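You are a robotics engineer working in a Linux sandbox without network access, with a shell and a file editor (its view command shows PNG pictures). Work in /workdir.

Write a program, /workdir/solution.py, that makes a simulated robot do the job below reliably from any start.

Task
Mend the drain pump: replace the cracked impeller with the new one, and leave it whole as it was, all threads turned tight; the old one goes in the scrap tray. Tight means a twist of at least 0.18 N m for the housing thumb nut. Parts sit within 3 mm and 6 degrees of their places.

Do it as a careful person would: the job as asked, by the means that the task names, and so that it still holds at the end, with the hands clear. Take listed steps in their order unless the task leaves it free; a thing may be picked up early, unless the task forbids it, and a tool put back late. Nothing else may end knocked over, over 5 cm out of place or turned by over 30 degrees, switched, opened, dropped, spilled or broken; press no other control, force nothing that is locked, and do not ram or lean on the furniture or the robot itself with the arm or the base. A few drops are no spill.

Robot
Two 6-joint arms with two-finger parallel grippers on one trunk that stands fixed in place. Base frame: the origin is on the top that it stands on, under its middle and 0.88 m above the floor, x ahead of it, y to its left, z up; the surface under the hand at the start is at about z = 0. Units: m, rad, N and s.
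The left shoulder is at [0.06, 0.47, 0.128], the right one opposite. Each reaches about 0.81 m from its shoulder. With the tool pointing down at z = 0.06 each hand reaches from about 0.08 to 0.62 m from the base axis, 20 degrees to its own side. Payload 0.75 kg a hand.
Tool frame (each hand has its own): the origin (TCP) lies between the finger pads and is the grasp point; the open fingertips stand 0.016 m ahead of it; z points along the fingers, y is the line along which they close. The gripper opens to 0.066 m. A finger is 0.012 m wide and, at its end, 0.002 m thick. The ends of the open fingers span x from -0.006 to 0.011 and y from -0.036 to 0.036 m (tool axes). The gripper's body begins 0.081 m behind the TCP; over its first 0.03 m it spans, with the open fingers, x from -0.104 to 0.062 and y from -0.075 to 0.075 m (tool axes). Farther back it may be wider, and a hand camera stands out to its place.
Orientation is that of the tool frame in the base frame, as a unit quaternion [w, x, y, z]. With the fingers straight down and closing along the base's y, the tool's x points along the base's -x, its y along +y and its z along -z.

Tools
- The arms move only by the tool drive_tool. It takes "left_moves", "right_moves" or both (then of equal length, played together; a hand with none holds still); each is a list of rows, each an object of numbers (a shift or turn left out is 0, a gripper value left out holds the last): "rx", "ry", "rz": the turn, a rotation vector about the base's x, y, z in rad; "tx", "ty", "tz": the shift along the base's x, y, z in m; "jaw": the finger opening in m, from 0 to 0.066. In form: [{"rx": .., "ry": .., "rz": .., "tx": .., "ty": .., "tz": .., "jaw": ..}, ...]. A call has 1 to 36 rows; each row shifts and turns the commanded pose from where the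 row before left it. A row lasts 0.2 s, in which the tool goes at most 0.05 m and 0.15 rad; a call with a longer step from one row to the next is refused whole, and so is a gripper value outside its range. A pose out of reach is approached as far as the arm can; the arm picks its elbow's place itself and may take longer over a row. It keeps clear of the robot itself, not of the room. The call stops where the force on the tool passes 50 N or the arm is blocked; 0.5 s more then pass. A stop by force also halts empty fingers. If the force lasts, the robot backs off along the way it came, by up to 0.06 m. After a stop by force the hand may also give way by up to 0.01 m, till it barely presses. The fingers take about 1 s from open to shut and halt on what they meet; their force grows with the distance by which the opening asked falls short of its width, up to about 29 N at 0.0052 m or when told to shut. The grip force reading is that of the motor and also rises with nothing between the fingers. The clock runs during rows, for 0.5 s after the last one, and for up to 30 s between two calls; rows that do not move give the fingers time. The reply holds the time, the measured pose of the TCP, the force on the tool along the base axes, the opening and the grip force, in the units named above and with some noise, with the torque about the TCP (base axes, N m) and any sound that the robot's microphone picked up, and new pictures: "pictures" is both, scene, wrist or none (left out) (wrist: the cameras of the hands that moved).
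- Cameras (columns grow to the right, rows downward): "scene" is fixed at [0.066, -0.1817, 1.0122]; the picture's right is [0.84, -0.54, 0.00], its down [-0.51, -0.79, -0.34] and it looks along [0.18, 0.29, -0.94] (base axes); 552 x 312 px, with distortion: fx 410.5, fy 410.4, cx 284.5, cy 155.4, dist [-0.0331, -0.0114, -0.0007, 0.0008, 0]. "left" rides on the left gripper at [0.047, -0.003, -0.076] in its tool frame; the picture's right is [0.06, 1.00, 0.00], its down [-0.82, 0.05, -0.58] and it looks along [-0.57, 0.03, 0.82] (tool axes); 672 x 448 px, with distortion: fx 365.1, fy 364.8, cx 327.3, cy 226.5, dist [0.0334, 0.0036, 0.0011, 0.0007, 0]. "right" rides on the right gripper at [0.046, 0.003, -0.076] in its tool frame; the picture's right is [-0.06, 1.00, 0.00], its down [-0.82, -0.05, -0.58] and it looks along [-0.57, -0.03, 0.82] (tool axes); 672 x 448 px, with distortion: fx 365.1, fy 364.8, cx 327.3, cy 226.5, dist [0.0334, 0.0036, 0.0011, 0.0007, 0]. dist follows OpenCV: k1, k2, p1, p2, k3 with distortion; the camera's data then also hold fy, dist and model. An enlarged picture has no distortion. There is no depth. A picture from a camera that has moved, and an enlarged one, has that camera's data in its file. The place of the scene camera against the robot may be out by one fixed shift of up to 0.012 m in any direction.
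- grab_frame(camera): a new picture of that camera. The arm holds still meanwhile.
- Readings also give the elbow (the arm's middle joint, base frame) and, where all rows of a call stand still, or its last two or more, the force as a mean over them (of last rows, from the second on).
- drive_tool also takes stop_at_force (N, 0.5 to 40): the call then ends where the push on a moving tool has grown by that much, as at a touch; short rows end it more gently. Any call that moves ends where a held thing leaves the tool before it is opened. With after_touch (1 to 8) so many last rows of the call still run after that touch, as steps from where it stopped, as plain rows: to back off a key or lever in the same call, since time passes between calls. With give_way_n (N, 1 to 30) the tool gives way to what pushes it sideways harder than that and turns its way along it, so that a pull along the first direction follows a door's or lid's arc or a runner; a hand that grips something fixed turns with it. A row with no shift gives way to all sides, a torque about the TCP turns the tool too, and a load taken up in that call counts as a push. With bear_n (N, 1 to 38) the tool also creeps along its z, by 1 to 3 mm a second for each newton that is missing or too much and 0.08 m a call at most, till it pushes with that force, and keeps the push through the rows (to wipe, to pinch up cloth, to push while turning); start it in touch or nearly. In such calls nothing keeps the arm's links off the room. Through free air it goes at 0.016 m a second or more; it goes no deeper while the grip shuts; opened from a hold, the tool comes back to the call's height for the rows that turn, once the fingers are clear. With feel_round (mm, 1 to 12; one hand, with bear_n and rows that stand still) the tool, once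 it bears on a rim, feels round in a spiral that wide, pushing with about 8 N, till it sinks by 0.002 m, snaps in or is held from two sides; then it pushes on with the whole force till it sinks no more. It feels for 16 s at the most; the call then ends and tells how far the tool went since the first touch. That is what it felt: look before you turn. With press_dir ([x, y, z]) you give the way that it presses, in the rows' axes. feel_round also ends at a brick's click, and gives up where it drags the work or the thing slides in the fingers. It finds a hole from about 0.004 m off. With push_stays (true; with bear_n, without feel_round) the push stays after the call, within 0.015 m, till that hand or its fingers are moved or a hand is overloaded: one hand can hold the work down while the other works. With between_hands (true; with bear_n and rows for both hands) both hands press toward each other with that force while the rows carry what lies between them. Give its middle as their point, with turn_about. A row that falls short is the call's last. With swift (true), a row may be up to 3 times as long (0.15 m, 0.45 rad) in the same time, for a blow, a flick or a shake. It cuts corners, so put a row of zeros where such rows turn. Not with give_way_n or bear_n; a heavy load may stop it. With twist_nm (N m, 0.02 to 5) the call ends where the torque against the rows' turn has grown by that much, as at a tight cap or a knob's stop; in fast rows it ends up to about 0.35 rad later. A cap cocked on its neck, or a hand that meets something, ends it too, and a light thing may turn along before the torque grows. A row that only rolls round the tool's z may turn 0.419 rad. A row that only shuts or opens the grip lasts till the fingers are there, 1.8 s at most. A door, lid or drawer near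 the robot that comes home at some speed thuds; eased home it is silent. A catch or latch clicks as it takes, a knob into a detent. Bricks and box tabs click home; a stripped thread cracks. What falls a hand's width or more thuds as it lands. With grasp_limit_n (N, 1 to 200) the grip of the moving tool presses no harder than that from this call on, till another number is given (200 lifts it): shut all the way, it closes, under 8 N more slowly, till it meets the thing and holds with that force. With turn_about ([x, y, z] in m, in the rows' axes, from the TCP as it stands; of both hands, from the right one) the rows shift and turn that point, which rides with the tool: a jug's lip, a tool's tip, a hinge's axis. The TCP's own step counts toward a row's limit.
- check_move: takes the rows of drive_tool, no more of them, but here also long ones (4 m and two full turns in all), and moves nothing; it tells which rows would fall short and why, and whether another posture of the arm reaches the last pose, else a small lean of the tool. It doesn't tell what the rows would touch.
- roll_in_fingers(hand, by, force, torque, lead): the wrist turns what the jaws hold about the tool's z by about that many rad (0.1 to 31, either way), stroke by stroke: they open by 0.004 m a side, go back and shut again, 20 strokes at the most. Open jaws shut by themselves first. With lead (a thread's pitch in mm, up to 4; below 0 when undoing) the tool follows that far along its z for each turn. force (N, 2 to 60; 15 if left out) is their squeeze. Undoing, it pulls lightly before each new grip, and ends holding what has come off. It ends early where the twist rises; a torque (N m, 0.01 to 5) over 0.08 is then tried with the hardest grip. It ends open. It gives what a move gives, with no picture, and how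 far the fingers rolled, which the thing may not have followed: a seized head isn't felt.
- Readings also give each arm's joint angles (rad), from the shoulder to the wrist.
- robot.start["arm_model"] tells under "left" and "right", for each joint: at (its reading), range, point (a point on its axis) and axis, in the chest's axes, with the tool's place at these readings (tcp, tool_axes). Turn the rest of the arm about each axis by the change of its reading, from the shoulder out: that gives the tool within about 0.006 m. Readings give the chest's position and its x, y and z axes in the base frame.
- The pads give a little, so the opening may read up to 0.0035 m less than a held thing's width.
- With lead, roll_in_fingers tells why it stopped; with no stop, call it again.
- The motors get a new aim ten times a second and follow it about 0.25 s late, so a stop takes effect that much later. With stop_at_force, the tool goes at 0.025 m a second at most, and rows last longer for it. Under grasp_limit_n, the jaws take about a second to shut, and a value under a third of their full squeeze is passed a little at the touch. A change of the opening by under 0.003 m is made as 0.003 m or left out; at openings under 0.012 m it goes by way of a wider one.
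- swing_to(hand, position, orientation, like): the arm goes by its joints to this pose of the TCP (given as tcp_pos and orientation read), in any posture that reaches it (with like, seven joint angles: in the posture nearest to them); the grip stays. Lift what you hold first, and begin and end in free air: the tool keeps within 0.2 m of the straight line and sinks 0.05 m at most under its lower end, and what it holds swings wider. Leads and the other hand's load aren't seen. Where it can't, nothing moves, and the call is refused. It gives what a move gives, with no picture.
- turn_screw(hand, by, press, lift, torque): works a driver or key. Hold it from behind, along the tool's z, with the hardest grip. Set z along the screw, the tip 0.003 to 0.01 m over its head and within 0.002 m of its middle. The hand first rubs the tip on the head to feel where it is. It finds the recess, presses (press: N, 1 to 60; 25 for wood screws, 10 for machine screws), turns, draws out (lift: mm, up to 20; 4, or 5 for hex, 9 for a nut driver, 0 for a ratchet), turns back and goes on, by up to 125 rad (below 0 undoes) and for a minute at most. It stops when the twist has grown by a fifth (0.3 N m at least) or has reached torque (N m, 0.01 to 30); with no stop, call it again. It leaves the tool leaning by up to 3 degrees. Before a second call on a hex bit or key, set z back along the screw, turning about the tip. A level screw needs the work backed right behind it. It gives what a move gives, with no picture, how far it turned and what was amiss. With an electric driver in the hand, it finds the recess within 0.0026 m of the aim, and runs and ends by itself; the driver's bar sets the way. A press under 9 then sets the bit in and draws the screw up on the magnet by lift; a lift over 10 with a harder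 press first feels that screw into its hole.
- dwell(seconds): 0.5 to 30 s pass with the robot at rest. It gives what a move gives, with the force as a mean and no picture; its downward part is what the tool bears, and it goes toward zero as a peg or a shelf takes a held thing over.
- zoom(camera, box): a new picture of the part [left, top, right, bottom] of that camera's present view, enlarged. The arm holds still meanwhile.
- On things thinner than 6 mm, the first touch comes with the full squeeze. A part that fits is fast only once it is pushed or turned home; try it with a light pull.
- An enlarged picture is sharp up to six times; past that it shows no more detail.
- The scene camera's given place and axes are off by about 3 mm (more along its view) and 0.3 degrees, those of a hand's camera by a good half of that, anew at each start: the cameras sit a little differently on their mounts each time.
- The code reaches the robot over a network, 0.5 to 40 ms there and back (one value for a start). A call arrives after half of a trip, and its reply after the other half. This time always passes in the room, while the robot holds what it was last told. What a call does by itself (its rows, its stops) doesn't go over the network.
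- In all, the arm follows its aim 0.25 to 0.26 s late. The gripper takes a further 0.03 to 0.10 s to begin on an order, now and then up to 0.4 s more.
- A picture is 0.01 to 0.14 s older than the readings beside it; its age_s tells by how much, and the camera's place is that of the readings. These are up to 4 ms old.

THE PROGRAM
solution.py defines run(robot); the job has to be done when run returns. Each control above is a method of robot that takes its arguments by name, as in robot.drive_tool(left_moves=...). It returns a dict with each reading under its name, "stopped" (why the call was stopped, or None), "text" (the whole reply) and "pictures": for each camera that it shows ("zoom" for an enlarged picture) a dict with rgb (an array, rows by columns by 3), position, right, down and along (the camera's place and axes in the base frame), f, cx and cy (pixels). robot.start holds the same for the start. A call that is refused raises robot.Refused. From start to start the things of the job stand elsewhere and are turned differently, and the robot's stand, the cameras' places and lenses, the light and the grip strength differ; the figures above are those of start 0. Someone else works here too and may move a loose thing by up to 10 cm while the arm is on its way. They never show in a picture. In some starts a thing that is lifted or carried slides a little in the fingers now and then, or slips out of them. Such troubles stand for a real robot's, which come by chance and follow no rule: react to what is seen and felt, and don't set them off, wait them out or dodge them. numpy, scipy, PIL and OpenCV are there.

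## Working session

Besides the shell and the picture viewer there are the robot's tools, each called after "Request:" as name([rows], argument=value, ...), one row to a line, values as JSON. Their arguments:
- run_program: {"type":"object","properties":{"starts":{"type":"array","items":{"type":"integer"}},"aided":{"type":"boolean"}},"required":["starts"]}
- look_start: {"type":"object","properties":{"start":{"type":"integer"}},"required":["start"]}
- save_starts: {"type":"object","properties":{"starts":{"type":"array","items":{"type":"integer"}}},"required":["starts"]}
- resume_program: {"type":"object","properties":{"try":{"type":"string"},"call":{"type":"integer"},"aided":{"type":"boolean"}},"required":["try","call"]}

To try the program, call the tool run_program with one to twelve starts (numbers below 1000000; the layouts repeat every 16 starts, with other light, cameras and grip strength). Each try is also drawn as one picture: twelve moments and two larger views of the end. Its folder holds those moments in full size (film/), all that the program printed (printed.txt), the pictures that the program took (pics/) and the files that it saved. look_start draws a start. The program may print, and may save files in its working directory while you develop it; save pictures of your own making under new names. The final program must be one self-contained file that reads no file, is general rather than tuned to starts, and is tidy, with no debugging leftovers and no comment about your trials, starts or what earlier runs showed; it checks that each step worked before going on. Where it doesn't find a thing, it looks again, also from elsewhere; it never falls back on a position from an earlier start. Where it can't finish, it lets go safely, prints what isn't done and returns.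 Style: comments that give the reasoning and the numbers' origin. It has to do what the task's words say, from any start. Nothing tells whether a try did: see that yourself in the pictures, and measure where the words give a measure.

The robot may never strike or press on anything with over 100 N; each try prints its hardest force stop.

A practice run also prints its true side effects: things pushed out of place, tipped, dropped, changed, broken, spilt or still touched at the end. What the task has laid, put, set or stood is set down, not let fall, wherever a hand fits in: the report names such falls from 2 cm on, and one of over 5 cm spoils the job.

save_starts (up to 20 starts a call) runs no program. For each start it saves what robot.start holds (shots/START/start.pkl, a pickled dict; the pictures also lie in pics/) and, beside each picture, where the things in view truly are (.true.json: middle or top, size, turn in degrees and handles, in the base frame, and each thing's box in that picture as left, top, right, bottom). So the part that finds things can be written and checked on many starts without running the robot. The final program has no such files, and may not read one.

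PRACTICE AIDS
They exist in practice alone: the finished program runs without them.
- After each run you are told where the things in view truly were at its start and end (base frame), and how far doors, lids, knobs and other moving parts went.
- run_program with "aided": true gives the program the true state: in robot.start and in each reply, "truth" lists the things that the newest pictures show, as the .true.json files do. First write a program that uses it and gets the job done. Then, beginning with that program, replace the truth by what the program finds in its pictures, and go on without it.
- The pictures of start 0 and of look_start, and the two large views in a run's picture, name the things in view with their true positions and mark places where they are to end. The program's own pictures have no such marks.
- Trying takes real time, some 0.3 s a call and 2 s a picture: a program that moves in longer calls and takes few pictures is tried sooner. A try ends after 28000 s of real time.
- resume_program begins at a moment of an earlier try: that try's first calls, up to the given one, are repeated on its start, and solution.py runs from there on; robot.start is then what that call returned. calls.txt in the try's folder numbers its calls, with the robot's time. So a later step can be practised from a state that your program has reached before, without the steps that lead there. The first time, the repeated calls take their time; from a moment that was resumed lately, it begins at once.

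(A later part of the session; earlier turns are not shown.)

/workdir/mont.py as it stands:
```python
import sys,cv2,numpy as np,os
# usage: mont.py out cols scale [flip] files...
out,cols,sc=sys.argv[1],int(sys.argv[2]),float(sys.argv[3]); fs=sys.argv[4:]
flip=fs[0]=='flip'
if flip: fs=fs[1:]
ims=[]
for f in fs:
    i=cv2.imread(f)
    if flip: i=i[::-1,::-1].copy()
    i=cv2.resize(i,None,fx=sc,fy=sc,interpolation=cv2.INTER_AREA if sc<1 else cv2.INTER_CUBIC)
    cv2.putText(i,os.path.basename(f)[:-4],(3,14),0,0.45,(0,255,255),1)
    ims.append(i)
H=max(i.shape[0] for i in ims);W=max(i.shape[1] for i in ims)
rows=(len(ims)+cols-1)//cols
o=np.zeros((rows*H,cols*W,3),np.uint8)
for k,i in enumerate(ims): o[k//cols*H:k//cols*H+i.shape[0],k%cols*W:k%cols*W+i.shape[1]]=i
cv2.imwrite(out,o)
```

Request:
run_program(starts=[0,3,7,9,10,11,14,15], aided=true)

```text
start 0: the program ran to its end; ended at 65 s after 39 calls; force stops 0; side effects: none; picture: runs/020_start0/film.png
truly, at the start (base frame, m): pump housing middle [0.23, 0.055, 0.125], turned -90.0 degrees; new impeller middle [0.436, 0.214, 0.02], turned -155.0 degrees; housing thumb nut middle [0.25, 0.102, 0.108], turned -90.0 degrees; housing thumb nut middle [0.25, 0.008, 0.108], turned -90.0 degrees; cracked impeller middle [0.25, 0.055, 0.113], turned -90.0 degrees; drainer scrap top [0.265, -0.105, 0.016], turned -90.0 degrees; scrap tray middle [0.265, -0.105, 0.024], turned -90.0 degrees; drain pump motor middle [0.25, 0.055, 0.064], turned -90.0 degrees; sponge middle [0.459, -0.065, 0.556]; drain pump work board middle [0.335, 0.016, 0.006], turned -90.0 degrees; order card middle [0.46, 0.036, 0.541], turned -180.0 degrees; drain pump leaflet middle [0.605, 0.186, 0.133],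 turned -90.0 degrees; counter zero key middle [0.507, -0.192, 0.033], slid to -0.0 (shut 0.0, open 0.003); token counter switch middle [0.5, -0.227, 0.029], turned to -0.0 degrees (shut 0.0, open 40.0); token counter weighing pan middle [0.585, -0.174, 0.085], slid to 0.0 (shut -0.002, open 0.024); ink pad middle [0.605, -0.083, 0.548], turned -88.0 degrees
truly, at the end (base frame, m): pump housing middle [0.23, 0.055, 0.125], turned -90.0 degrees; new impeller middle [0.436, 0.214, 0.02], turned -155.0 degrees; housing thumb nut middle [0.25, 0.102, 0.108], turned -90.0 degrees; housing thumb nut middle [0.25, 0.008, 0.108], turned -90.0 degrees; cracked impeller middle [0.25, 0.055, 0.113], turned -90.0 degrees; drainer scrap top [0.265, -0.105, 0.016], turned -90.0 degrees; drain pump motor middle [0.25, 0.055, 0.064], turned -90.0 degrees; wash card middle [0.246, -0.535, 0.001], turned -175.0 degrees; ticket printer switch middle [0.475, -0.516, 0.078], turned to 40.0 degrees (shut 0.0, open 40.0); wash card middle [0.376, -0.524, 0.001], turned -98.0 degrees; print key middle [0.518, -0.474, 0.098], slid to -0.0 (shut 0.0, open 0.003); drain pump work board middle [0.335, 0.016, 0.006], turned -90.0 degrees; token counter switch middle [0.5, -0.227, 0.029], turned to -0.0 degrees (shut 0.0, open 40.0); scrap tray middle [0.265, -0.105, 0.024], turned -90.0 degrees; order card middle [0.46, 0.036, 0.541], turned -180.0 degrees; ticket printer lid middle [0.593, -0.474, 0.101], turned to -0.0 degrees (shut 0.0, open 100.0)
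truly, parts that move: counter zero key slides from 0 (shut) to 3 (open) mm: -0 at the start, -0 to -0 on the way, -0 at the end; token counter switch turns from 0 (shut) to 40 (open) degrees: -0 at the start, -0 to -0 on the way, -0 at the end; token counter weighing pan slides from -2 (shut) to 24 (open) mm: 0 at the start, 0 to 0 on the way, 0 at the end; print key slides from 0 (shut) to 3 (open) mm: -0 at the start, -0 to -0 on the way, -0 at the end; ticket printer lid turns from 0 (shut) to 100 (open) degrees: -0 at the start, -0 to -0 on the way, -0 at the end; sealer time dial turns from 0 (shut) to 180 (open) degrees: 180 at the start, 180 to 180 on the way, 180 at the end; ticket printer switch turns from 0 (shut) to 40 (open) degrees: 40 at the start, 40 to 40 on the way, 40 at the end

start 3: the program ran to its end; ended at 72 s after 40 calls; force stops 0; side effects: none; picture: runs/020_start3/film.png
truly, at the start (base frame, m): pump housing middle [0.231, 0.069, 0.12], turned -87.0 degrees; new impeller middle [0.28, 0.191, 0.019], turned -46.0 degrees; housing thumb nut middle [0.248, 0.117, 0.103], turned -87.0 degrees; housing thumb nut middle [0.253, 0.023, 0.103], turned -87.0 degrees; cracked impeller middle [0.251, 0.07, 0.108], turned -87.0 degrees; drainer scrap top [0.274, -0.089, 0.011], turned -87.0 degrees; scrap tray middle [0.274, -0.089, 0.02], turned -87.0 degrees; drain pump motor middle [0.251, 0.07, 0.059], turned -87.0 degrees; drain pump work board middle [0.338, 0.035, 0.001], turned -87.0 degrees; order card middle [0.462, 0.061, 0.537], turned -177.0 degrees; sponge middle [0.486, -0.037, 0.551]; bag of socks middle [0.561, 0.242, 0.543]; counter zero key middle [0.52, -0.164, 0.028], slid to -0.0 (shut 0.0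, open 0.003); drain pump leaflet middle [0.598, 0.219, 0.128], turned -87.0 degrees; clothes peg middle [0.549, 0.091, 0.544], turned -85.0 degrees; token counter switch middle [0.515, -0.199, 0.024], turned to -0.0 degrees (shut 0.0, open 40.0)
truly, at the end (base frame, m): pump housing middle [0.231, 0.069, 0.12], turned -87.0 degrees; new impeller middle [0.28, 0.191, 0.019], turned -46.0 degrees; housing thumb nut middle [0.248, 0.117, 0.103], turned -87.0 degrees; housing thumb nut middle [0.253, 0.023, 0.103], turned -87.0 degrees; drainer scrap top [0.274, -0.089, 0.011], turned -87.0 degrees; drain pump motor middle [0.251, 0.07, 0.059], turned -87.0 degrees; wash card middle [0.277, -0.519, -0.004], turned -172.0 degrees; wash card middle [0.407, -0.503, -0.004], turned -95.0 degrees; ticket printer switch middle [0.506, -0.489, 0.073], turned to 40.0 degrees (shut 0.0, open 40.0); print key middle [0.546, -0.445, 0.094], slid to -0.0 (shut 0.0, open 0.003); drain pump work board middle [0.338, 0.035, 0.001], turned -87.0 degrees; order card middle [0.462, 0.061, 0.537], turned -177.0 degrees; drain pump leaflet middle [0.598, 0.219, 0.128], turned -87.0 degrees; scrap tray middle [0.274, -0.089, 0.02], turned -87.0 degrees; token counter switch middle [0.515, -0.199, 0.024], turned to -0.0 degrees (shut 0.0, open 40.0); bag of socks middle [0.561, 0.242, 0.543]
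truly, parts that move: counter zero key slides from 0 (shut) to 3 (open) mm: -0 at the start, -0 to -0 on the way, -0 at the end; token counter switch turns from 0 (shut) to 40 (open) degrees: -0 at the start, -0 to -0 on the way, -0 at the end; print key slides from 0 (shut) to 3 (open) mm: -0 at the start, -0 to -0 on the way, -0 at the end; ticket printer lid turns from 0 (shut) to 100 (open) degrees: -0 at the start, -0 to -0 on the way, -0 at the end; token counter weighing pan slides from -2 (shut) to 24 (open) mm: 0 at the start, 0 to 0 on the way, 0 at the end; sealer time dial turns from 0 (shut) to 180 (open) degrees: 0 at the start, 0 to 0 on the way, 0 at the end; ticket printer switch turns from 0 (shut) to 40 (open) degrees: 40 at the start, 40 to 40 on the way, 40 at the end

start 7: the program ran to its end; ended at 72 s after 40 calls; force stops 0; side effects: none; picture: runs/020_start7/film.png
truly, at the start (base frame, m): pump housing middle [0.258, 0.001, 0.125], turned -89.0 degrees; new impeller middle [0.462, 0.13, 0.023], turned 72.0 degrees; housing thumb nut middle [0.277, 0.049, 0.108], turned -89.0 degrees; housing thumb nut middle [0.279, -0.045, 0.108], turned -89.0 degrees; cracked impeller middle [0.278, 0.002, 0.113], turned -89.0 degrees; drainer scrap top [0.297, -0.158, 0.016], turned -89.0 degrees; drain pump motor middle [0.278, 0.002, 0.064], turned -89.0 degrees; scrap tray middle [0.297, -0.158, 0.024], turned -89.0 degrees; drain pump work board middle [0.364, -0.036, 0.006], turned -89.0 degrees; order card middle [0.488, -0.014, 0.541], turned -179.0 degrees; counter zero key middle [0.54, -0.24, 0.033], slid to -0.0 (shut 0.0, open 0.003); token counter switch middle [0.534, -0.276, 0.029], turned to -0.0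 degrees (shut 0.0, open 40.0); bag of socks middle [0.593, 0.164, 0.548]; drain pump leaflet middle [0.63, 0.14, 0.133], turned -89.0 degrees; token counter weighing pan middle [0.618, -0.221, 0.085], slid to 0.0 (shut -0.002, open 0.024)
truly, at the end (base frame, m): pump housing middle [0.258, 0.001, 0.125], turned -89.0 degrees; new impeller middle [0.462, 0.13, 0.023], turned 72.0 degrees; housing thumb nut middle [0.277, 0.049, 0.108], turned -89.0 degrees; housing thumb nut middle [0.279, -0.045, 0.108], turned -89.0 degrees; cracked impeller middle [0.278, 0.002, 0.113], turned -89.0 degrees; drainer scrap top [0.297, -0.158, 0.016], turned -89.0 degrees; drain pump motor middle [0.278, 0.002, 0.064], turned -89.0 degrees; drain pump work board middle [0.364, -0.036, 0.006], turned -89.0 degrees; scrap tray middle [0.297, -0.158, 0.024], turned -89.0 degrees; wash card middle [0.287, -0.588, 0.001], turned -174.0 degrees; wash card middle [0.417, -0.575, 0.001], turned -97.0 degrees; order card middle [0.488, -0.014, 0.541], turned -179.0 degrees; ticket printer switch middle [0.516, -0.565, 0.078], turned to 40.0 degrees (shut 0.0, open 40.0); print key middle [0.557, -0.522, 0.098], slid to -0.0 (shut 0.0, open 0.003); token counter switch middle [0.534, -0.276, 0.029], turned to -0.0 degrees (shut 0.0, open 40.0); counter zero key middle [0.54, -0.24, 0.033], slid to -0.0 (shut 0.0, open 0.003)
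truly, parts that move: counter zero key slides from 0 (shut) to 3 (open) mm: -0 at the start, -0 to -0 on the way, -0 at the end; token counter switch turns from 0 (shut) to 40 (open) degrees: -0 at the start, -0 to -0 on the way, -0 at the end; token counter weighing pan slides from -2 (shut) to 24 (open) mm: 0 at the start, 0 to 0 on the way, 0 at the end; print key slides from 0 (shut) to 3 (open) mm: -0 at the start, -0 to -0 on the way, -0 at the end; ticket printer lid turns from 0 (shut) to 100 (open) degrees: -0 at the start, -0 to -0 on the way, -0 at the end; sealer time dial turns from 0 (shut) to 180 (open) degrees: 180 at the start, 180 to 180 on the way, 180 at the end; ticket printer switch turns from 0 (shut) to 40 (open) degrees: 40 at the start, 40 to 40 on the way, 40 at the end

start 9: the program ran to its end; ended at 69 s after 43 calls; force stops 0; side effects: none; picture: runs/020_start9/film.png
truly, at the start (base frame, m): pump housing middle [0.233, 0.067, 0.118], turned -90.0 degrees; new impeller middle [0.269, 0.194, 0.016], turned 160.0 degrees; housing thumb nut middle [0.253, 0.114, 0.1], turned -90.0 degrees; housing thumb nut middle [0.253, 0.02, 0.1], turned -90.0 degrees; drainer scrap top [0.268, -0.093, 0.009], turned -90.0 degrees; large coin middle [0.452, -0.471, 0.538], turned 8.0 degrees; large coin middle [0.45, -0.439, 0.538], turned -81.0 degrees; large coin middle [0.448, -0.506, 0.538], turned 127.0 degrees; large coin middle [0.449, -0.405, 0.538], turned -75.0 degrees; coin dish middle [0.466, -0.473, 0.539], turned -87.0 degrees; large coin middle [0.456, -0.544, 0.538], turned -178.0 degrees; small coin middle [0.481, -0.473, 0.538], turned -109.0 degrees; large coin middle [0.486, -0.441, 0.538],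 turned -153.0 degrees; small coin middle [0.485, -0.509, 0.538], turned 142.0 degrees; large coin middle [0.483, -0.408, 0.538], turned -103.0 degrees; small coin middle [0.487, -0.539, 0.538], turned 177.0 degrees
truly, at the end (base frame, m): pump housing middle [0.233, 0.067, 0.118], turned -90.0 degrees; new impeller middle [0.269, 0.194, 0.016], turned 160.0 degrees; housing thumb nut middle [0.253, 0.114, 0.1], turned -90.0 degrees; housing thumb nut middle [0.253, 0.02, 0.1], turned -90.0 degrees; drainer scrap top [0.268, -0.093, 0.009], turned -90.0 degrees; drain pump motor middle [0.253, 0.067, 0.057], turned -90.0 degrees; wash card middle [0.248, -0.523, -0.007], turned -175.0 degrees; drain pump work board middle [0.338, 0.027, -0.001], turned -90.0 degrees; ticket printer switch middle [0.478, -0.505, 0.07], turned to 40.0 degrees (shut 0.0, open 40.0); wash card middle [0.378, -0.513, -0.007], turned -98.0 degrees; print key middle [0.52, -0.463, 0.091], slid to -0.0 (shut 0.0, open 0.003); order card middle [0.462, 0.039, 0.534], turned -178.0 degrees; scrap tray middle [0.268, -0.093, 0.017], turned -90.0 degrees; sponge middle [0.465, -0.064, 0.549]; large coin middle [0.449, -0.405, 0.538], turned -75.0 degrees; large coin middle [0.45, -0.439, 0.538], turned -81.0 degrees
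truly, parts that move: ticket printer switch turns from 0 (shut) to 40 (open) degrees: 40 at the start, 40 to 40 on the way, 40 at the end; print key slides from 0 (shut) to 3 (open) mm: -0 at the start, -0 to -0 on the way, -0 at the end; token counter switch turns from 0 (shut) to 40 (open) degrees: -0 at the start, -0 to -0 on the way, -0 at the end; ticket printer lid turns from 0 (shut) to 100 (open) degrees: -0 at the start, -0 to -0 on the way, -0 at the end; counter zero key slides from 0 (shut) to 3 (open) mm: -0 at the start, -0 to -0 on the way, -0 at the end; token counter weighing pan slides from -2 (shut) to 24 (open) mm: 0 at the start, 0 to 0 on the way, 0 at the end

start 10: the program ran to its end; ended at 89 s after 60 calls; force stops 0; side effects: none; picture: runs/020_start10/film.png
truly, at the start (base frame, m): pump housing middle [0.211, 0.053, 0.122], turned -88.0 degrees; new impeller middle [0.272, 0.214, 0.017], turned -141.0 degrees; housing thumb nut middle [0.23, 0.1, 0.105], turned -88.0 degrees; housing thumb nut middle [0.233, 0.006, 0.105], turned -88.0 degrees; cracked impeller middle [0.231, 0.053, 0.11], turned -88.0 degrees; drainer scrap top [0.251, -0.106, 0.013], turned -88.0 degrees; scrap tray middle [0.251, -0.106, 0.022], turned -88.0 degrees; drain pump motor middle [0.231, 0.053, 0.061], turned -88.0 degrees; sponge middle [0.447, -0.059, 0.553]; order card middle [0.442, 0.04, 0.538], turned -178.0 degrees; drain pump work board middle [0.317, 0.016, 0.003], turned -88.0 degrees; counter zero key middle [0.495, -0.187, 0.03], slid to -0.0 (shut 0.0, open 0.003); drain pump leaflet middle [0.588, 0.233, 0.13], turned -88.0 degrees; token counter switch middle [0.489, -0.222, 0.026], turned to -0.0 degrees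 (shut 0.0, open 40.0); token counter weighing pan middle [0.573, -0.166, 0.082], slid to 0.0 (shut -0.002, open 0.024); ink pad middle [0.601, -0.059, 0.545], turned -88.0 degrees
truly, at the end (base frame, m): pump housing middle [0.211, 0.053, 0.122], turned -88.0 degrees; new impeller middle [0.272, 0.214, 0.017], turned -141.0 degrees; housing thumb nut middle [0.23, 0.1, 0.105], turned -88.0 degrees; housing thumb nut middle [0.233, 0.006, 0.105], turned -88.0 degrees; drainer scrap top [0.251, -0.106, 0.013], turned -88.0 degrees; wash card middle [0.244, -0.537, -0.002], turned -173.0 degrees; ticket printer switch middle [0.473, -0.512, 0.075], turned to 40.0 degrees (shut 0.0, open 40.0); print key middle [0.514, -0.468, 0.095], slid to -0.0 (shut 0.0, open 0.003); wash card middle [0.374, -0.523, -0.002], turned -96.0 degrees; token counter switch middle [0.489, -0.222, 0.026], turned to -0.0 degrees (shut 0.0, open 40.0); scrap tray middle [0.251, -0.106, 0.022], turned -88.0 degrees; counter zero key middle [0.495, -0.187, 0.03], slid to -0.0 (shut 0.0, open 0.003); ticket printer lid middle [0.589, -0.466, 0.098], turned to -0.0 degrees (shut 0.0, open 100.0); drain pump motor middle [0.231, 0.053, 0.061], turned -88.0 degrees; ticket roll middle [0.59, -0.466, 0.061], turned 92.0 degrees; token counter weighing pan middle [0.573, -0.166, 0.082], slid to 0.0 (shut -0.002, open 0.024)
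truly, parts that move: counter zero key slides from 0 (shut) to 3 (open) mm: -0 at the start, -0 to -0 on the way, -0 at the end; token counter switch turns from 0 (shut) to 40 (open) degrees: -0 at the start, -0 to -0 on the way, -0 at the end; token counter weighing pan slides from -2 (shut) to 24 (open) mm: 0 at the start, 0 to 0 on the way, 0 at the end; ticket printer lid turns from 0 (shut) to 100 (open) degrees: -0 at the start, -0 to -0 on the way, -0 at the end; sealer arm turns from 0 (shut) to 20 (open) degrees: -0 at the start, -0 to -0 on the way, -0 at the end; sealer time dial turns from 0 (shut) to 180 (open) degrees: 180 at the start, 180 to 180 on the way, 180 at the end; print key slides from 0 (shut) to 3 (open) mm: -0 at the start, -0 to -0 on the way, -0 at the end; ticket printer switch turns from 0 (shut) to 40 (open) degrees: 40 at the start, 40 to 40 on the way, 40 at the end

start 11: the program ran to its end; ended at 69 s after 40 calls; force stops 0; side effects: none; picture: runs/020_start11/film.png
truly, at the start (base frame, m): pump housing middle [0.236, 0.051, 0.116], turned -85.0 degrees; new impeller middle [0.323, 0.2, 0.015], turned 55.0 degrees; housing thumb nut middle [0.253, 0.1, 0.099], turned -85.0 degrees; housing thumb nut middle [0.26, 0.006, 0.099], turned -85.0 degrees; cracked impeller middle [0.257, 0.053, 0.104], turned -85.0 degrees; drainer scrap top [0.248, -0.093, 0.007], turned -2.0 degrees; scrap tray middle [0.248, -0.093, 0.016], turned -2.0 degrees; drain pump motor middle [0.257, 0.053, 0.055], turned -85.0 degrees; drain pump work board middle [0.345, 0.02, -0.003], turned -85.0 degrees; order card middle [0.468, 0.05, 0.533], turned -175.0 degrees; bag of socks middle [0.562, 0.233, 0.539]; drain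 pump leaflet middle [0.6, 0.211, 0.124], turned -85.0 degrees; counter zero key middle [0.532, -0.174, 0.024], slid to -0.0 (shut 0.0, open 0.003); token counter switch middle [0.528, -0.209, 0.021], turned to -0.0 degrees (shut 0.0, open 40.0); token counter weighing pan middle [0.609, -0.15, 0.077], slid to 0.0 (shut -0.002, open 0.024); peg tray middle [0.62, 0.087, 0.546], turned -85.0 degrees
truly, at the end (base frame, m): pump housing middle [0.236, 0.051, 0.116], turned -85.0 degrees; new impeller middle [0.323, 0.2, 0.015], turned 55.0 degrees; housing thumb nut middle [0.253, 0.1, 0.099], turned -85.0 degrees; housing thumb nut middle [0.26, 0.006, 0.099], turned -85.0 degrees; drainer scrap top [0.248, -0.093, 0.007], turned -2.0 degrees; drain pump motor middle [0.257, 0.053, 0.055], turned -85.0 degrees; wash card middle [0.298, -0.536, -0.008], turned -170.0 degrees; wash card middle [0.427, -0.515, -0.008], turned -93.0 degrees; ticket printer switch middle [0.526, -0.5, 0.069], turned to 40.0 degrees (shut 0.0, open 40.0); print key middle [0.565, -0.454, 0.09], slid to -0.0 (shut 0.0, open 0.003); drain pump work board middle [0.345, 0.02, -0.003], turned -85.0 degrees; order card middle [0.468, 0.05, 0.533], turned -175.0 degrees; drain pump leaflet middle [0.6, 0.211, 0.124], turned -85.0 degrees; scrap tray middle [0.248, -0.093, 0.016], turned -2.0 degrees; token counter switch middle [0.528, -0.209, 0.021], turned to -0.0 degrees (shut 0.0, open 40.0); bag of socks middle [0.562, 0.233, 0.539]
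truly, parts that move: counter zero key slides from 0 (shut) to 3 (open) mm: -0 at the start, -0 to -0 on the way, -0 at the end; token counter switch turns from 0 (shut) to 40 (open) degrees: -0 at the start, -0 to -0 on the way, -0 at the end; token counter weighing pan slides from -2 (shut) to 24 (open) mm: 0 at the start, 0 to 0 on the way, 0 at the end; print key slides from 0 (shut) to 3 (open) mm: -0 at the start, -0 to -0 on the way, -0 at the end; ticket printer lid turns from 0 (shut) to 100 (open) degrees: -0 at the start, -0 to -0 on the way, -0 at the end; sealer time dial turns from 0 (shut) to 180 (open) degrees: 120 at the start, 120 to 120 on the way, 120 at the end; ticket printer switch turns from 0 (shut) to 40 (open) degrees: 40 at the start, 40 to 40 on the way, 40 at the end

start 14: the program ran to its end; ended at 79 s after 42 calls; force stops 0; side effects: none; picture: runs/020_start14/film.png
truly, at the start (base frame, m): pump housing middle [0.227, 0.032, 0.121], turned -93.0 degrees; new impeller middle [0.356, -0.007, 0.02], turned 100.0 degrees; housing thumb nut middle [0.25, 0.078, 0.104], turned -93.0 degrees; housing thumb nut middle [0.244, -0.016, 0.104], turned -93.0 degrees; cracked impeller middle [0.247, 0.031, 0.109], turned -93.0 degrees; drainer scrap top [0.252, -0.13, 0.012], turned -93.0 degrees; drain pump motor middle [0.247, 0.031, 0.06], turned -93.0 degrees; scrap tray middle [0.252, -0.13, 0.021], turned -93.0 degrees; order card middle [0.455, -0.002, 0.537], turned 177.0 degrees; counter zero key middle [0.488, -0.232, 0.029], slid to -0.0 (shut 0.0, open 0.003); drain pump work board middle [0.329, -0.014, 0.002], turned -93.0 degrees; token counter switch middle [0.479, -0.267, 0.025], turned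 to -0.0 degrees (shut 0.0, open 40.0); token counter weighing pan middle [0.567, -0.219, 0.081], slid to 0.0 (shut -0.002, open 0.024); bag of socks middle [0.575, 0.166, 0.544]; drain pump leaflet middle [0.609, 0.139, 0.129], turned -93.0 degrees; peg tray middle [0.612, 0.014, 0.551], turned -93.0 degrees
truly, at the end (base frame, m): pump housing middle [0.227, 0.032, 0.121], turned -93.0 degrees; new impeller middle [0.356, -0.007, 0.02], turned 100.0 degrees; housing thumb nut middle [0.25, 0.078, 0.104], turned -93.0 degrees; housing thumb nut middle [0.244, -0.016, 0.104], turned -93.0 degrees; drainer scrap top [0.252, -0.13, 0.012], turned -93.0 degrees; drain pump motor middle [0.247, 0.031, 0.06], turned -93.0 degrees; print key middle [0.481, -0.515, 0.094], slid to -0.0 (shut 0.0, open 0.003); ticket printer switch middle [0.437, -0.554, 0.074], turned to 40.0 degrees (shut 0.0, open 40.0); drain pump work board middle [0.329, -0.014, 0.002], turned -93.0 degrees; wash card middle [0.337, -0.556, -0.003], turned -101.0 degrees; wash card middle [0.206, -0.558, -0.003], turned -178.0 degrees; order card middle [0.455, -0.002, 0.537], turned 177.0 degrees; token counter switch middle [0.479, -0.267, 0.025], turned to -0.0 degrees (shut 0.0, open 40.0); scrap tray middle [0.252, -0.13, 0.021], turned -93.0 degrees; counter zero key middle [0.488, -0.232, 0.029], slid to -0.0 (shut 0.0, open 0.003); ticket printer lid middle [0.556, -0.519, 0.097], turned to -0.0 degrees (shut 0.0, open 100.0)
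truly, parts that move: counter zero key slides from 0 (shut) to 3 (open) mm: -0 at the start, -0 to -0 on the way, -0 at the end; token counter switch turns from 0 (shut) to 40 (open) degrees: -0 at the start, -0 to -0 on the way, -0 at the end; token counter weighing pan slides from -2 (shut) to 24 (open) mm: 0 at the start, 0 to 0 on the way, 0 at the end; print key slides from 0 (shut) to 3 (open) mm: -0 at the start, -0 to -0 on the way, -0 at the end; ticket printer switch turns from 0 (shut) to 40 (open) degrees: 40 at the start, 40 to 40 on the way, 40 at the end; ticket printer lid turns from 0 (shut) to 100 (open) degrees: -0 at the start, -0 to -0 on the way, -0 at the end; sealer time dial turns from 0 (shut) to 180 (open) degrees: 120 at the start, 120 to 120 on the way, 120 at the end

start 15: the program ran to its end; ended at 58 s after 36 calls; force stops 0; side effects: none; picture: runs/020_start15/film.png
truly, at the start (base frame, m): pump housing middle [0.233, 0.13, 0.117], turned -88.0 degrees; new impeller middle [0.364, 0.206, 0.016], turned -132.0 degrees; housing thumb nut middle [0.251, 0.178, 0.1], turned -88.0 degrees; housing thumb nut middle [0.255, 0.084, 0.1], turned -88.0 degrees; drainer scrap top [0.275, -0.028, 0.008], turned -88.0 degrees; large coin middle [0.471, -0.432, 0.537], turned 130.0 degrees; large coin middle [0.48, -0.469, 0.537], turned -175.0 degrees; large coin middle [0.473, -0.396, 0.537], turned 10.0 degrees; coin dish middle [0.488, -0.398, 0.538], turned -85.0 degrees; large coin middle [0.469, -0.365, 0.537], turned -78.0 degrees; small coin middle [0.511, -0.463, 0.537], turned 179.0 degrees; small coin middle [0.507, -0.433, 0.537], turned 144.0 degrees; small coin middle [0.503, -0.397, 0.537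], turned -106.0 degrees; large coin middle [0.467, -0.33, 0.537], turned -72.0 degrees; drain pump motor middle [0.253, 0.131, 0.056], turned -88.0 degrees; large coin middle [0.506, -0.366, 0.537], turned -150.0 degrees
truly, at the end (base frame, m): pump housing middle [0.233, 0.13, 0.117], turned -88.0 degrees; new impeller middle [0.364, 0.206, 0.016], turned -132.0 degrees; housing thumb nut middle [0.251, 0.178, 0.1], turned -88.0 degrees; housing thumb nut middle [0.255, 0.084, 0.1], turned -88.0 degrees; drainer scrap top [0.275, -0.028, 0.008], turned -88.0 degrees; drain pump motor middle [0.253, 0.131, 0.056], turned -88.0 degrees; wash card middle [0.272, -0.459, -0.007], turned -173.0 degrees; wash card middle [0.401, -0.443, -0.007], turned -96.0 degrees; ticket printer switch middle [0.501, -0.431, 0.07], turned to 40.0 degrees (shut 0.0, open 40.0); drain pump work board middle [0.34, 0.095, -0.002], turned -88.0 degrees; print key middle [0.541, -0.388, 0.09], slid to -0.0 (shut 0.0, open 0.003); order card middle [0.464, 0.12, 0.533], turned -178.0 degrees; scrap tray middle [0.275, -0.028, 0.017], turned -88.0 degrees; large coin middle [0.469, -0.365, 0.537], turned -78.0 degrees; large coin middle [0.473, -0.396, 0.537], turned 10.0 degrees; large coin middle [0.467, -0.33, 0.537], turned -72.0 degrees
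truly, parts that move: ticket printer switch turns from 0 (shut) to 40 (open) degrees: 40 at the start, 40 to 40 on the way, 40 at the end; print key slides from 0 (shut) to 3 (open) mm: -0 at the start, -0 to -0 on the way, -0 at the end; ticket printer lid turns from 0 (shut) to 100 (open) degrees: -0 at the start, -0 to -0 on the way, -0 at the end; counter zero key slides from 0 (shut) to 3 (open) mm: -0 at the start, -0 to -0 on the way, -0 at the end; token counter switch turns from 0 (shut) to 40 (open) degrees: -0 at the start, -0 to -0 on the way, -0 at the end; token counter weighing pan slides from -2 (shut) to 24 (open) mm: 0 at the start, 0 to 0 on the way, 0 at the end
```

```bash
cd /workdir; cut -c1-170 runs/020_start0/log.txt | grep -v 'view '; for s in 3 7 9 10 11 14 15; do echo == $s; grep -E '## [pn]|fit|Error' runs/020_start$s/log.txt | cut -c1-170; done
```

```text
[1 4]    go r  [  -1.6 -293.6  -68. ] [ 1.1 -0.7 -0.5] -> [ 0.6 -0.2  2.2] [ 0.2 -0.6 -0.3] F 2.4 w 0.0659 
[2 6]    go l  [-176.5 -129.7  -28.8] [-0.9 -0.8  0.2] -> [ 0.2 -0.2  1.6] [-0.2 -0.2 -0. ] F -4.2 w 0.0659 
[4 6]   fit v004 pump 0.85 [238.3  60.3  87.2] yaw 1.3 tilt 2.9  0.4s
[5 16]    go l  [ 29.  -30.9 -51.2] [-0.2 -0.3 21.3] -> [ 1.3  1.  -1.2] [ 0.2 -0.2  0.4] F -1.3 w 0.0659 
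[6 16]   fit v005 pump 0.80 [239.   58.4  88.4] yaw 1.8 tilt 3.4  0.2s
[6 16]    err l [-8.5  0.4 -7. ] [ 3.3  0.4 -0.4]
[7 20]    go l  [ 93.8 138.6   5.7] [   2.3    2.8 -109.2] -> [ 1.  -0.5  0.9] [-0.4  0.3 -0. ] F 2.9 w 0.0659 
[8 20]   fit v006 pump 0.90 [241.5  57.6  86.4] yaw 1.8 tilt 0.6  0.2s
[8 20]    err l [-9.7  4.2 -7. ] [ 2.7  0.2 -0.9]
[8 20]    err l [ 0.7  1.  -0. ] [ 2.7  0.2 -2. ]
[8 20] ## pump [246.6  57.1  94.1] yaw 0.3 tilt 0.0 [('drain pump motor', [0.25, 0.055, 0.064], -90.0, 0)]
[8 20] ## CHECKPOINT pump
[9 24]    go l  [-121.  -108.4   46.8] [ 0.2 -0.2 90.2] -> [0.2 1.1 1.6] [ 0.1  0.  -0.1] F -2.1 w 0.0659 
[11 26]    go l  [ 10.2 141.1   1.6] [ 0.1  0.  -0.1] -> [0.6 0.1 0.6] [-0.1  0.   0.1] F 3.0 w 0.0659 
[13 29]    go l  [ 160.6 -119.9    0.6] [-0.1  0.   0.1] -> [ 0.2  0.7 -0.1] [-0.2 -0.1  0.2] F -6.4 w 0.0659 
[15 32]    go l  [-19.8 300.7 -40.1] [-0.2 -0.1  0.2] -> [-1.1 -2.   0.2] [-0.3 -0.4 -0.2] F 3.2 w 0.0659 
[16 36]    go r  [-139.4  259.8   42.2] [ 0.2 -0.6 -0.3] -> [-0.8 -0.5  1.2] [0.2 0.2 0.1] F -3.1 w 0.0659 
[18 38]    go r  [149.2  39.5   1.2] [0.2 0.2 0.1] -> [ 0.4 -0.8  0.4] [ 0.1 -0.2  0.1] F -5.1 w 0.0659 
[20 42]    go r  [  -9.6 -300.8  -39.6] [ 0.1 -0.2  0.1] -> [-1.   0.3  0. ] [ 0.1 -0.  -0.2] F 1.8 w 0.0659 
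[21 44]    go l  [  18.9 -182.    40.2] [-0.3 -0.4 -0.2] -> [-0.2 -0.7  0.9] [ 0.3  0.3 -0.2] F -4.6 w 0.0659 
[23 46]    go l  [-110.2  129.3    0.9] [ 0.3  0.3 -0.2] -> [-0.1  0.9  0.1] [ 0.1  0.1 -0.1] F 3.0 w 0.0659 
[25 49]    go l  [119.9   0.9   0.1] [ 0.1  0.1 -0.1] -> [-0.3 -0.7  0.6] [-0.2 -0.4 -0.2] F -4.0 w 0.0659 
[27 50]    go l  [-30.3  49.3 -39.4] [-0.2 -0.4 -0.2] -> [ 0.3 -0.2 -0.4] [-0.2 -0.2 -0.1] F 2.7 w 0.0659 
[28 52]    go r  [  9.  140.3  40. ] [ 0.1 -0.  -0.2] -> [-1.5  1.9  0.8] [-0.2 -0.  -0.1] F -3.4 w 0.0659 
[30 55]    go r  [-121.5  -28.1    0.8] [-0.2 -0.  -0.1] -> [0.2 0.4 0.5] [-0.  -0.1  0.2] F 2.6 w 0.0659 
[32 57]    go r  [-29.8 150.4   0.5] [-0.  -0.1  0.2] -> [0.5 0.3 1. ] [ 0.1 -0.  -0.1] F -3.3 w 0.0659 
[34 57]   fit v018 tray 0.80 [ 254.7 -101.     8.6] yaw 0.4 tilt 0.3  0.1s
[34 57] ## tray [ 254.7 -101.     8.6] yaw 0.4 tilt 0.3 [('scrap tray', [0.265, -0.105, 0.024], -90.0, 0)]
[35 61]    go r  [ 140.5 -259.7  -39. ] [ 0.1 -0.  -0.1] -> [-1.   0.8  2.8] [ 0.3 -0.5 -0.1] F 0.7 w 0.0659 
[36 64]    go l  [  20.3 -180.2   39.6] [-0.2 -0.2 -0.1] -> [-0.7  0.4  1.2] [ 0.3 -0.  -0.1] F -4.5 w 0.0659 
[38 64]   fit v020 imp 0.22 [592.4  75.2  16.1] yaw -23.8 tilt 3.5  0.1s
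[39 64]   fit v021 imp 0.90 [432.  208.8   6.5] yaw -1.9 tilt 29.2  0.1s
[39 64] ## new [432.  208.8   6.5] yaw -1.9 tilt 29.2 [('new impeller', [0.436, 0.214, 0.02], -155.0, 29)]
== 3
[4 6]   fit v004 pump 0.82 [257.4  68.4  91.5] yaw 4.4 tilt 2.3  0.4s
[6 17]   fit v005 pump 0.81 [253.7  66.8  89.4] yaw 4.1 tilt 1.9  0.2s
[8 21]   fit v006 pump 0.57 [257.5  67.4  87.9] yaw 4.0 tilt 5.5  0.2s
[8 21]   fit v006 pump 0.87 [263.5  68.6  92.3] yaw 4.5 tilt 0.5  0.3s
[8 21] ## pump [250.3  66.5  87.1] yaw 2.9 tilt 0.0 [('drain pump motor', [0.251, 0.07, 0.059], -87.0, 0)]
[36 65]   fit v018 tray 0.79 [277.1 -88.8   8.4] yaw 5.5 tilt 2.3  0.1s
[40 71]   fit v020 imp 0.90 [277.1 187.3   4.4] yaw -16.0 tilt 0.5  0.1s
[40 71] ## new [277.1 187.3   4.4] yaw -16.0 tilt 0.5 [('new impeller', [0.28, 0.191, 0.019], -46.0, 0)]
== 7
[4 6]   fit v004 pump 0.86 [276.1  17.6  88.8] yaw 0.3 tilt 2.9  0.4s
[6 16]   fit v005 pump 0.81 [277.6  13.9  92.7] yaw 0.1 tilt 2.8  0.2s
[8 21]   fit v006 pump 0.90 [272.3  18.8  87.9] yaw 0.8 tilt 0.6  0.2s
[8 21] ## pump [281.3  12.5  95.7] yaw 2.1 tilt 0.0 [('drain pump motor', [0.278, 0.002, 0.064], -89.0, 0)]
[36 63]   fit v018 tray 0.78 [ 304.9 -144.6    9. ] yaw 4.0 tilt 5.6  0.1s
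[40 71]   fit v020 imp 0.85 [463.9 142.7  11.6] yaw -17.5 tilt 0.3  0.1s
[40 71] ## new [463.9 142.7  11.6] yaw -17.5 tilt 0.3 [('new impeller', [0.462, 0.13, 0.023], 72.0, 0)]
== 9
[4 5]   fit v004 pump 0.81 [236.6  58.   78.9] yaw 1.2 tilt 2.6  0.4s
[6 15]   fit v005 pump 0.79 [238.8  59.9  78.8] yaw 1.6 tilt 2.8  0.2s
[8 20]   fit v006 pump 0.56 [236.4  55.5  78.1] yaw 1.1 tilt 5.3  0.2s
[8 20]   fit v006 pump 0.88 [242.3  56.2  82.2] yaw 1.5 tilt 0.6  0.3s
[8 20] ## pump [245.2  61.6  84.4] yaw -0.2 tilt 0.0 [('drain pump motor', [0.253, 0.067, 0.057], -90.0, 0)]
[34 58]   fit v018 tray 0.80 [278.4 -73.   -3.9] yaw 6.6 tilt 7.8  0.1s
[38 64]   fit v020 imp 0.24 [601.   48.2  -5.2] yaw -29.6 tilt 18.6  0.1s
[39 64]   fit v021 imp 0.18 [563.5 217.7   2.7] yaw -8.9 tilt 32.2  0.1s
[40 64]   fit v022 imp 0.22 [584.4 108.4  -5.4] yaw -6.7 tilt 22.7  0.1s
[43 68]   fit v024 imp 0.84 [263.6 190.1   1.4] yaw 8.9 tilt 0.4  0.1s
[43 68] ## new [263.6 190.1   1.4] yaw 8.9 tilt 0.4 [('new impeller', [0.269, 0.194, 0.016], 160.0, 0)]
== 10
[4 6]   fit v004 pump 0.78 [210.   47.2  86.9] yaw 2.8 tilt 4.3  0.4s
[6 16]   fit v005 pump 0.69 [212.4  49.   85.3] yaw 3.2 tilt 4.6  0.2s
[6 16]   fit v005 pump 0.69 [212.4  49.   85.3] yaw 3.2 tilt 4.7  0.3s
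[8 21]   fit v006 pump 0.79 [215.   45.3  86.6] yaw 3.4 tilt 0.3  0.2s
[8 21] ## pump [222.8  51.6  93.2] yaw 1.5 tilt 0.0 [('drain pump motor', [0.231, 0.053, 0.061], -88.0, 0)]
[36 63]   fit v018 tray 0.69 [ 286.8 -111.8    7.6] yaw 2.2 tilt 1.1  0.1s
[40 70]   fit v020 imp 0.22 [566.7 123.6   9.6] yaw -21.2 tilt 22.8  0.1s
[41 70]   fit v021 imp 0.30 [562.7  82.8  12.3] yaw -7.5 tilt 24.9  0.1s
[42 70]   fit v022 imp 0.31 [583.8 205.8   3.7] yaw 16.5 tilt 23.8  0.1s
[45 74]   fit v024 imp 0.21 [542.4  47.7  20.2] yaw 0.6 tilt 2.5  0.1s
[46 74]   fit v025 imp 0.30 [643.6 270.3  -5.2] yaw -11.0 tilt 22.8  0.1s
[47 74]   fit v026 imp 0.21 [566.8  59.1  12.4] yaw 1.6 tilt 24.6  0.1s
[50 78]   fit v028 imp 0.22 [583.6 124.   21.1] yaw -14.3 tilt 6.9  0.1s
[51 78]   fit v029 imp 0.23 [554.4  28.2 -18.3] yaw 48.9 tilt 23.1  0.1s
[52 78]   fit v030 imp 0.37 [439.6 119.9  68.1] yaw -4.2 tilt 37.3  0.1s
[55 83]   fit v032 imp 0.27 [314.6  47.6  28.4] yaw -17.3 tilt 1.0  0.1s
[56 83]   fit v033 imp 0.23 [536.4  47.4   1.8] yaw -8.3 tilt 26.7  0.1s
[57 83]   fit v034 imp 0.23 [599.4  60.5  13.9] yaw 8.6 tilt 19.2  0.1s
[60 88]   fit v036 imp 0.72 [258.8 201.6   5.4] yaw 11.0 tilt 28.9  0.1s
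[60 88] ## new [258.8 201.6   5.4] yaw 11.0 tilt 28.9 [('new impeller', [0.272, 0.214, 0.017], -141.0, 29)]
== 11
[4 6]   fit v004 pump 0.80 [247.4  44.2  82.4] yaw 4.4 tilt 1.6  0.4s
[6 17]   fit v005 pump 0.77 [249.5  45.5  81.9] yaw 4.5 tilt 1.8  0.2s
[8 21]   fit v006 pump 0.91 [249.2  45.4  83.3] yaw 4.7 tilt 0.7  0.2s
[8 21] ## pump [252.4  49.6  84.8] yaw 4.8 tilt 0.0 [('drain pump motor', [0.257, 0.053, 0.055], -85.0, 0)]
[36 62]   fit v018 tray 0.84 [248.4 -96.9   4.5] yaw 87.8 tilt 0.6  0.1s
[40 69]   fit v020 imp 0.89 [317.6 195.7   0.9] yaw 24.7 tilt 0.5  0.1s
[40 69] ## new [317.6 195.7   0.9] yaw 24.7 tilt 0.5 [('new impeller', [0.323, 0.2, 0.015], 55.0, 0)]
== 14
[4 5]   fit v004 pump 0.86 [238.5  16.6  89. ] yaw -4.5 tilt 1.3  0.4s
[6 15]   fit v005 pump 0.83 [240.3  17.8  87.1] yaw -4.6 tilt 1.8  0.2s
[8 19]   fit v006 pump 0.92 [239.4  20.9  89.4] yaw -4.4 tilt 0.7  0.2s
[8 19] ## pump [241.4  24.7  89.1] yaw -3.6 tilt 0.0 [('drain pump motor', [0.247, 0.031, 0.06], -93.0, 0)]
[38 70]   fit v018 tray 0.73 [ 266.6 -124.5   11.1] yaw -1.2 tilt 0.4  0.1s
[42 78]   fit v020 imp 0.83 [348.7 -14.7   5.4] yaw 9.0 tilt 0.4  0.1s
[42 78] ## new [348.7 -14.7   5.4] yaw 9.0 tilt 0.4 [('new impeller', [0.356, -0.007, 0.02], 100.0, 0)]
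== 15
[4 6]   fit v004 pump 0.79 [263.5 134.9  87.6] yaw -0.3 tilt 2.3  0.4s
[6 15]   fit v005 pump 0.81 [259.6 135.4  85.1] yaw -0.6 tilt 2.1  0.2s
[8 19]   fit v006 pump 0.91 [257.6 139.3  89. ] yaw -0.2 tilt 0.4  0.2s
[8 19] ## pump [255.7 135.6  83.5] yaw 2.7 tilt 0.0 [('drain pump motor', [0.253, 0.131, 0.056], -88.0, 0)]
[33 53]   fit v018 tray 0.83 [279.6 -20.3  -7.7] yaw 2.8 tilt 2.8  0.1s
[36 57]   fit v020 imp 0.87 [364.3 210.1  -0.9] yaw 18.7 tilt 0.5  0.1s
[36 57] ## new [364.3 210.1  -0.9] yaw 18.7 tilt 0.5 [('new impeller', [0.364, 0.206, 0.016], -132.0, 0)]
```

```bash
cd /workdir; python3 mont.py /tmp/m.png 2 1 flip runs/020_start10/v005.jpg runs/020_start10/v006.jpg runs/020_start10/v036.jpg runs/020_start10/v018.jpg; python3 mont.py /tmp/b.png 4 2 runs/020_start*/bare.png
```

```text
(no output)
```

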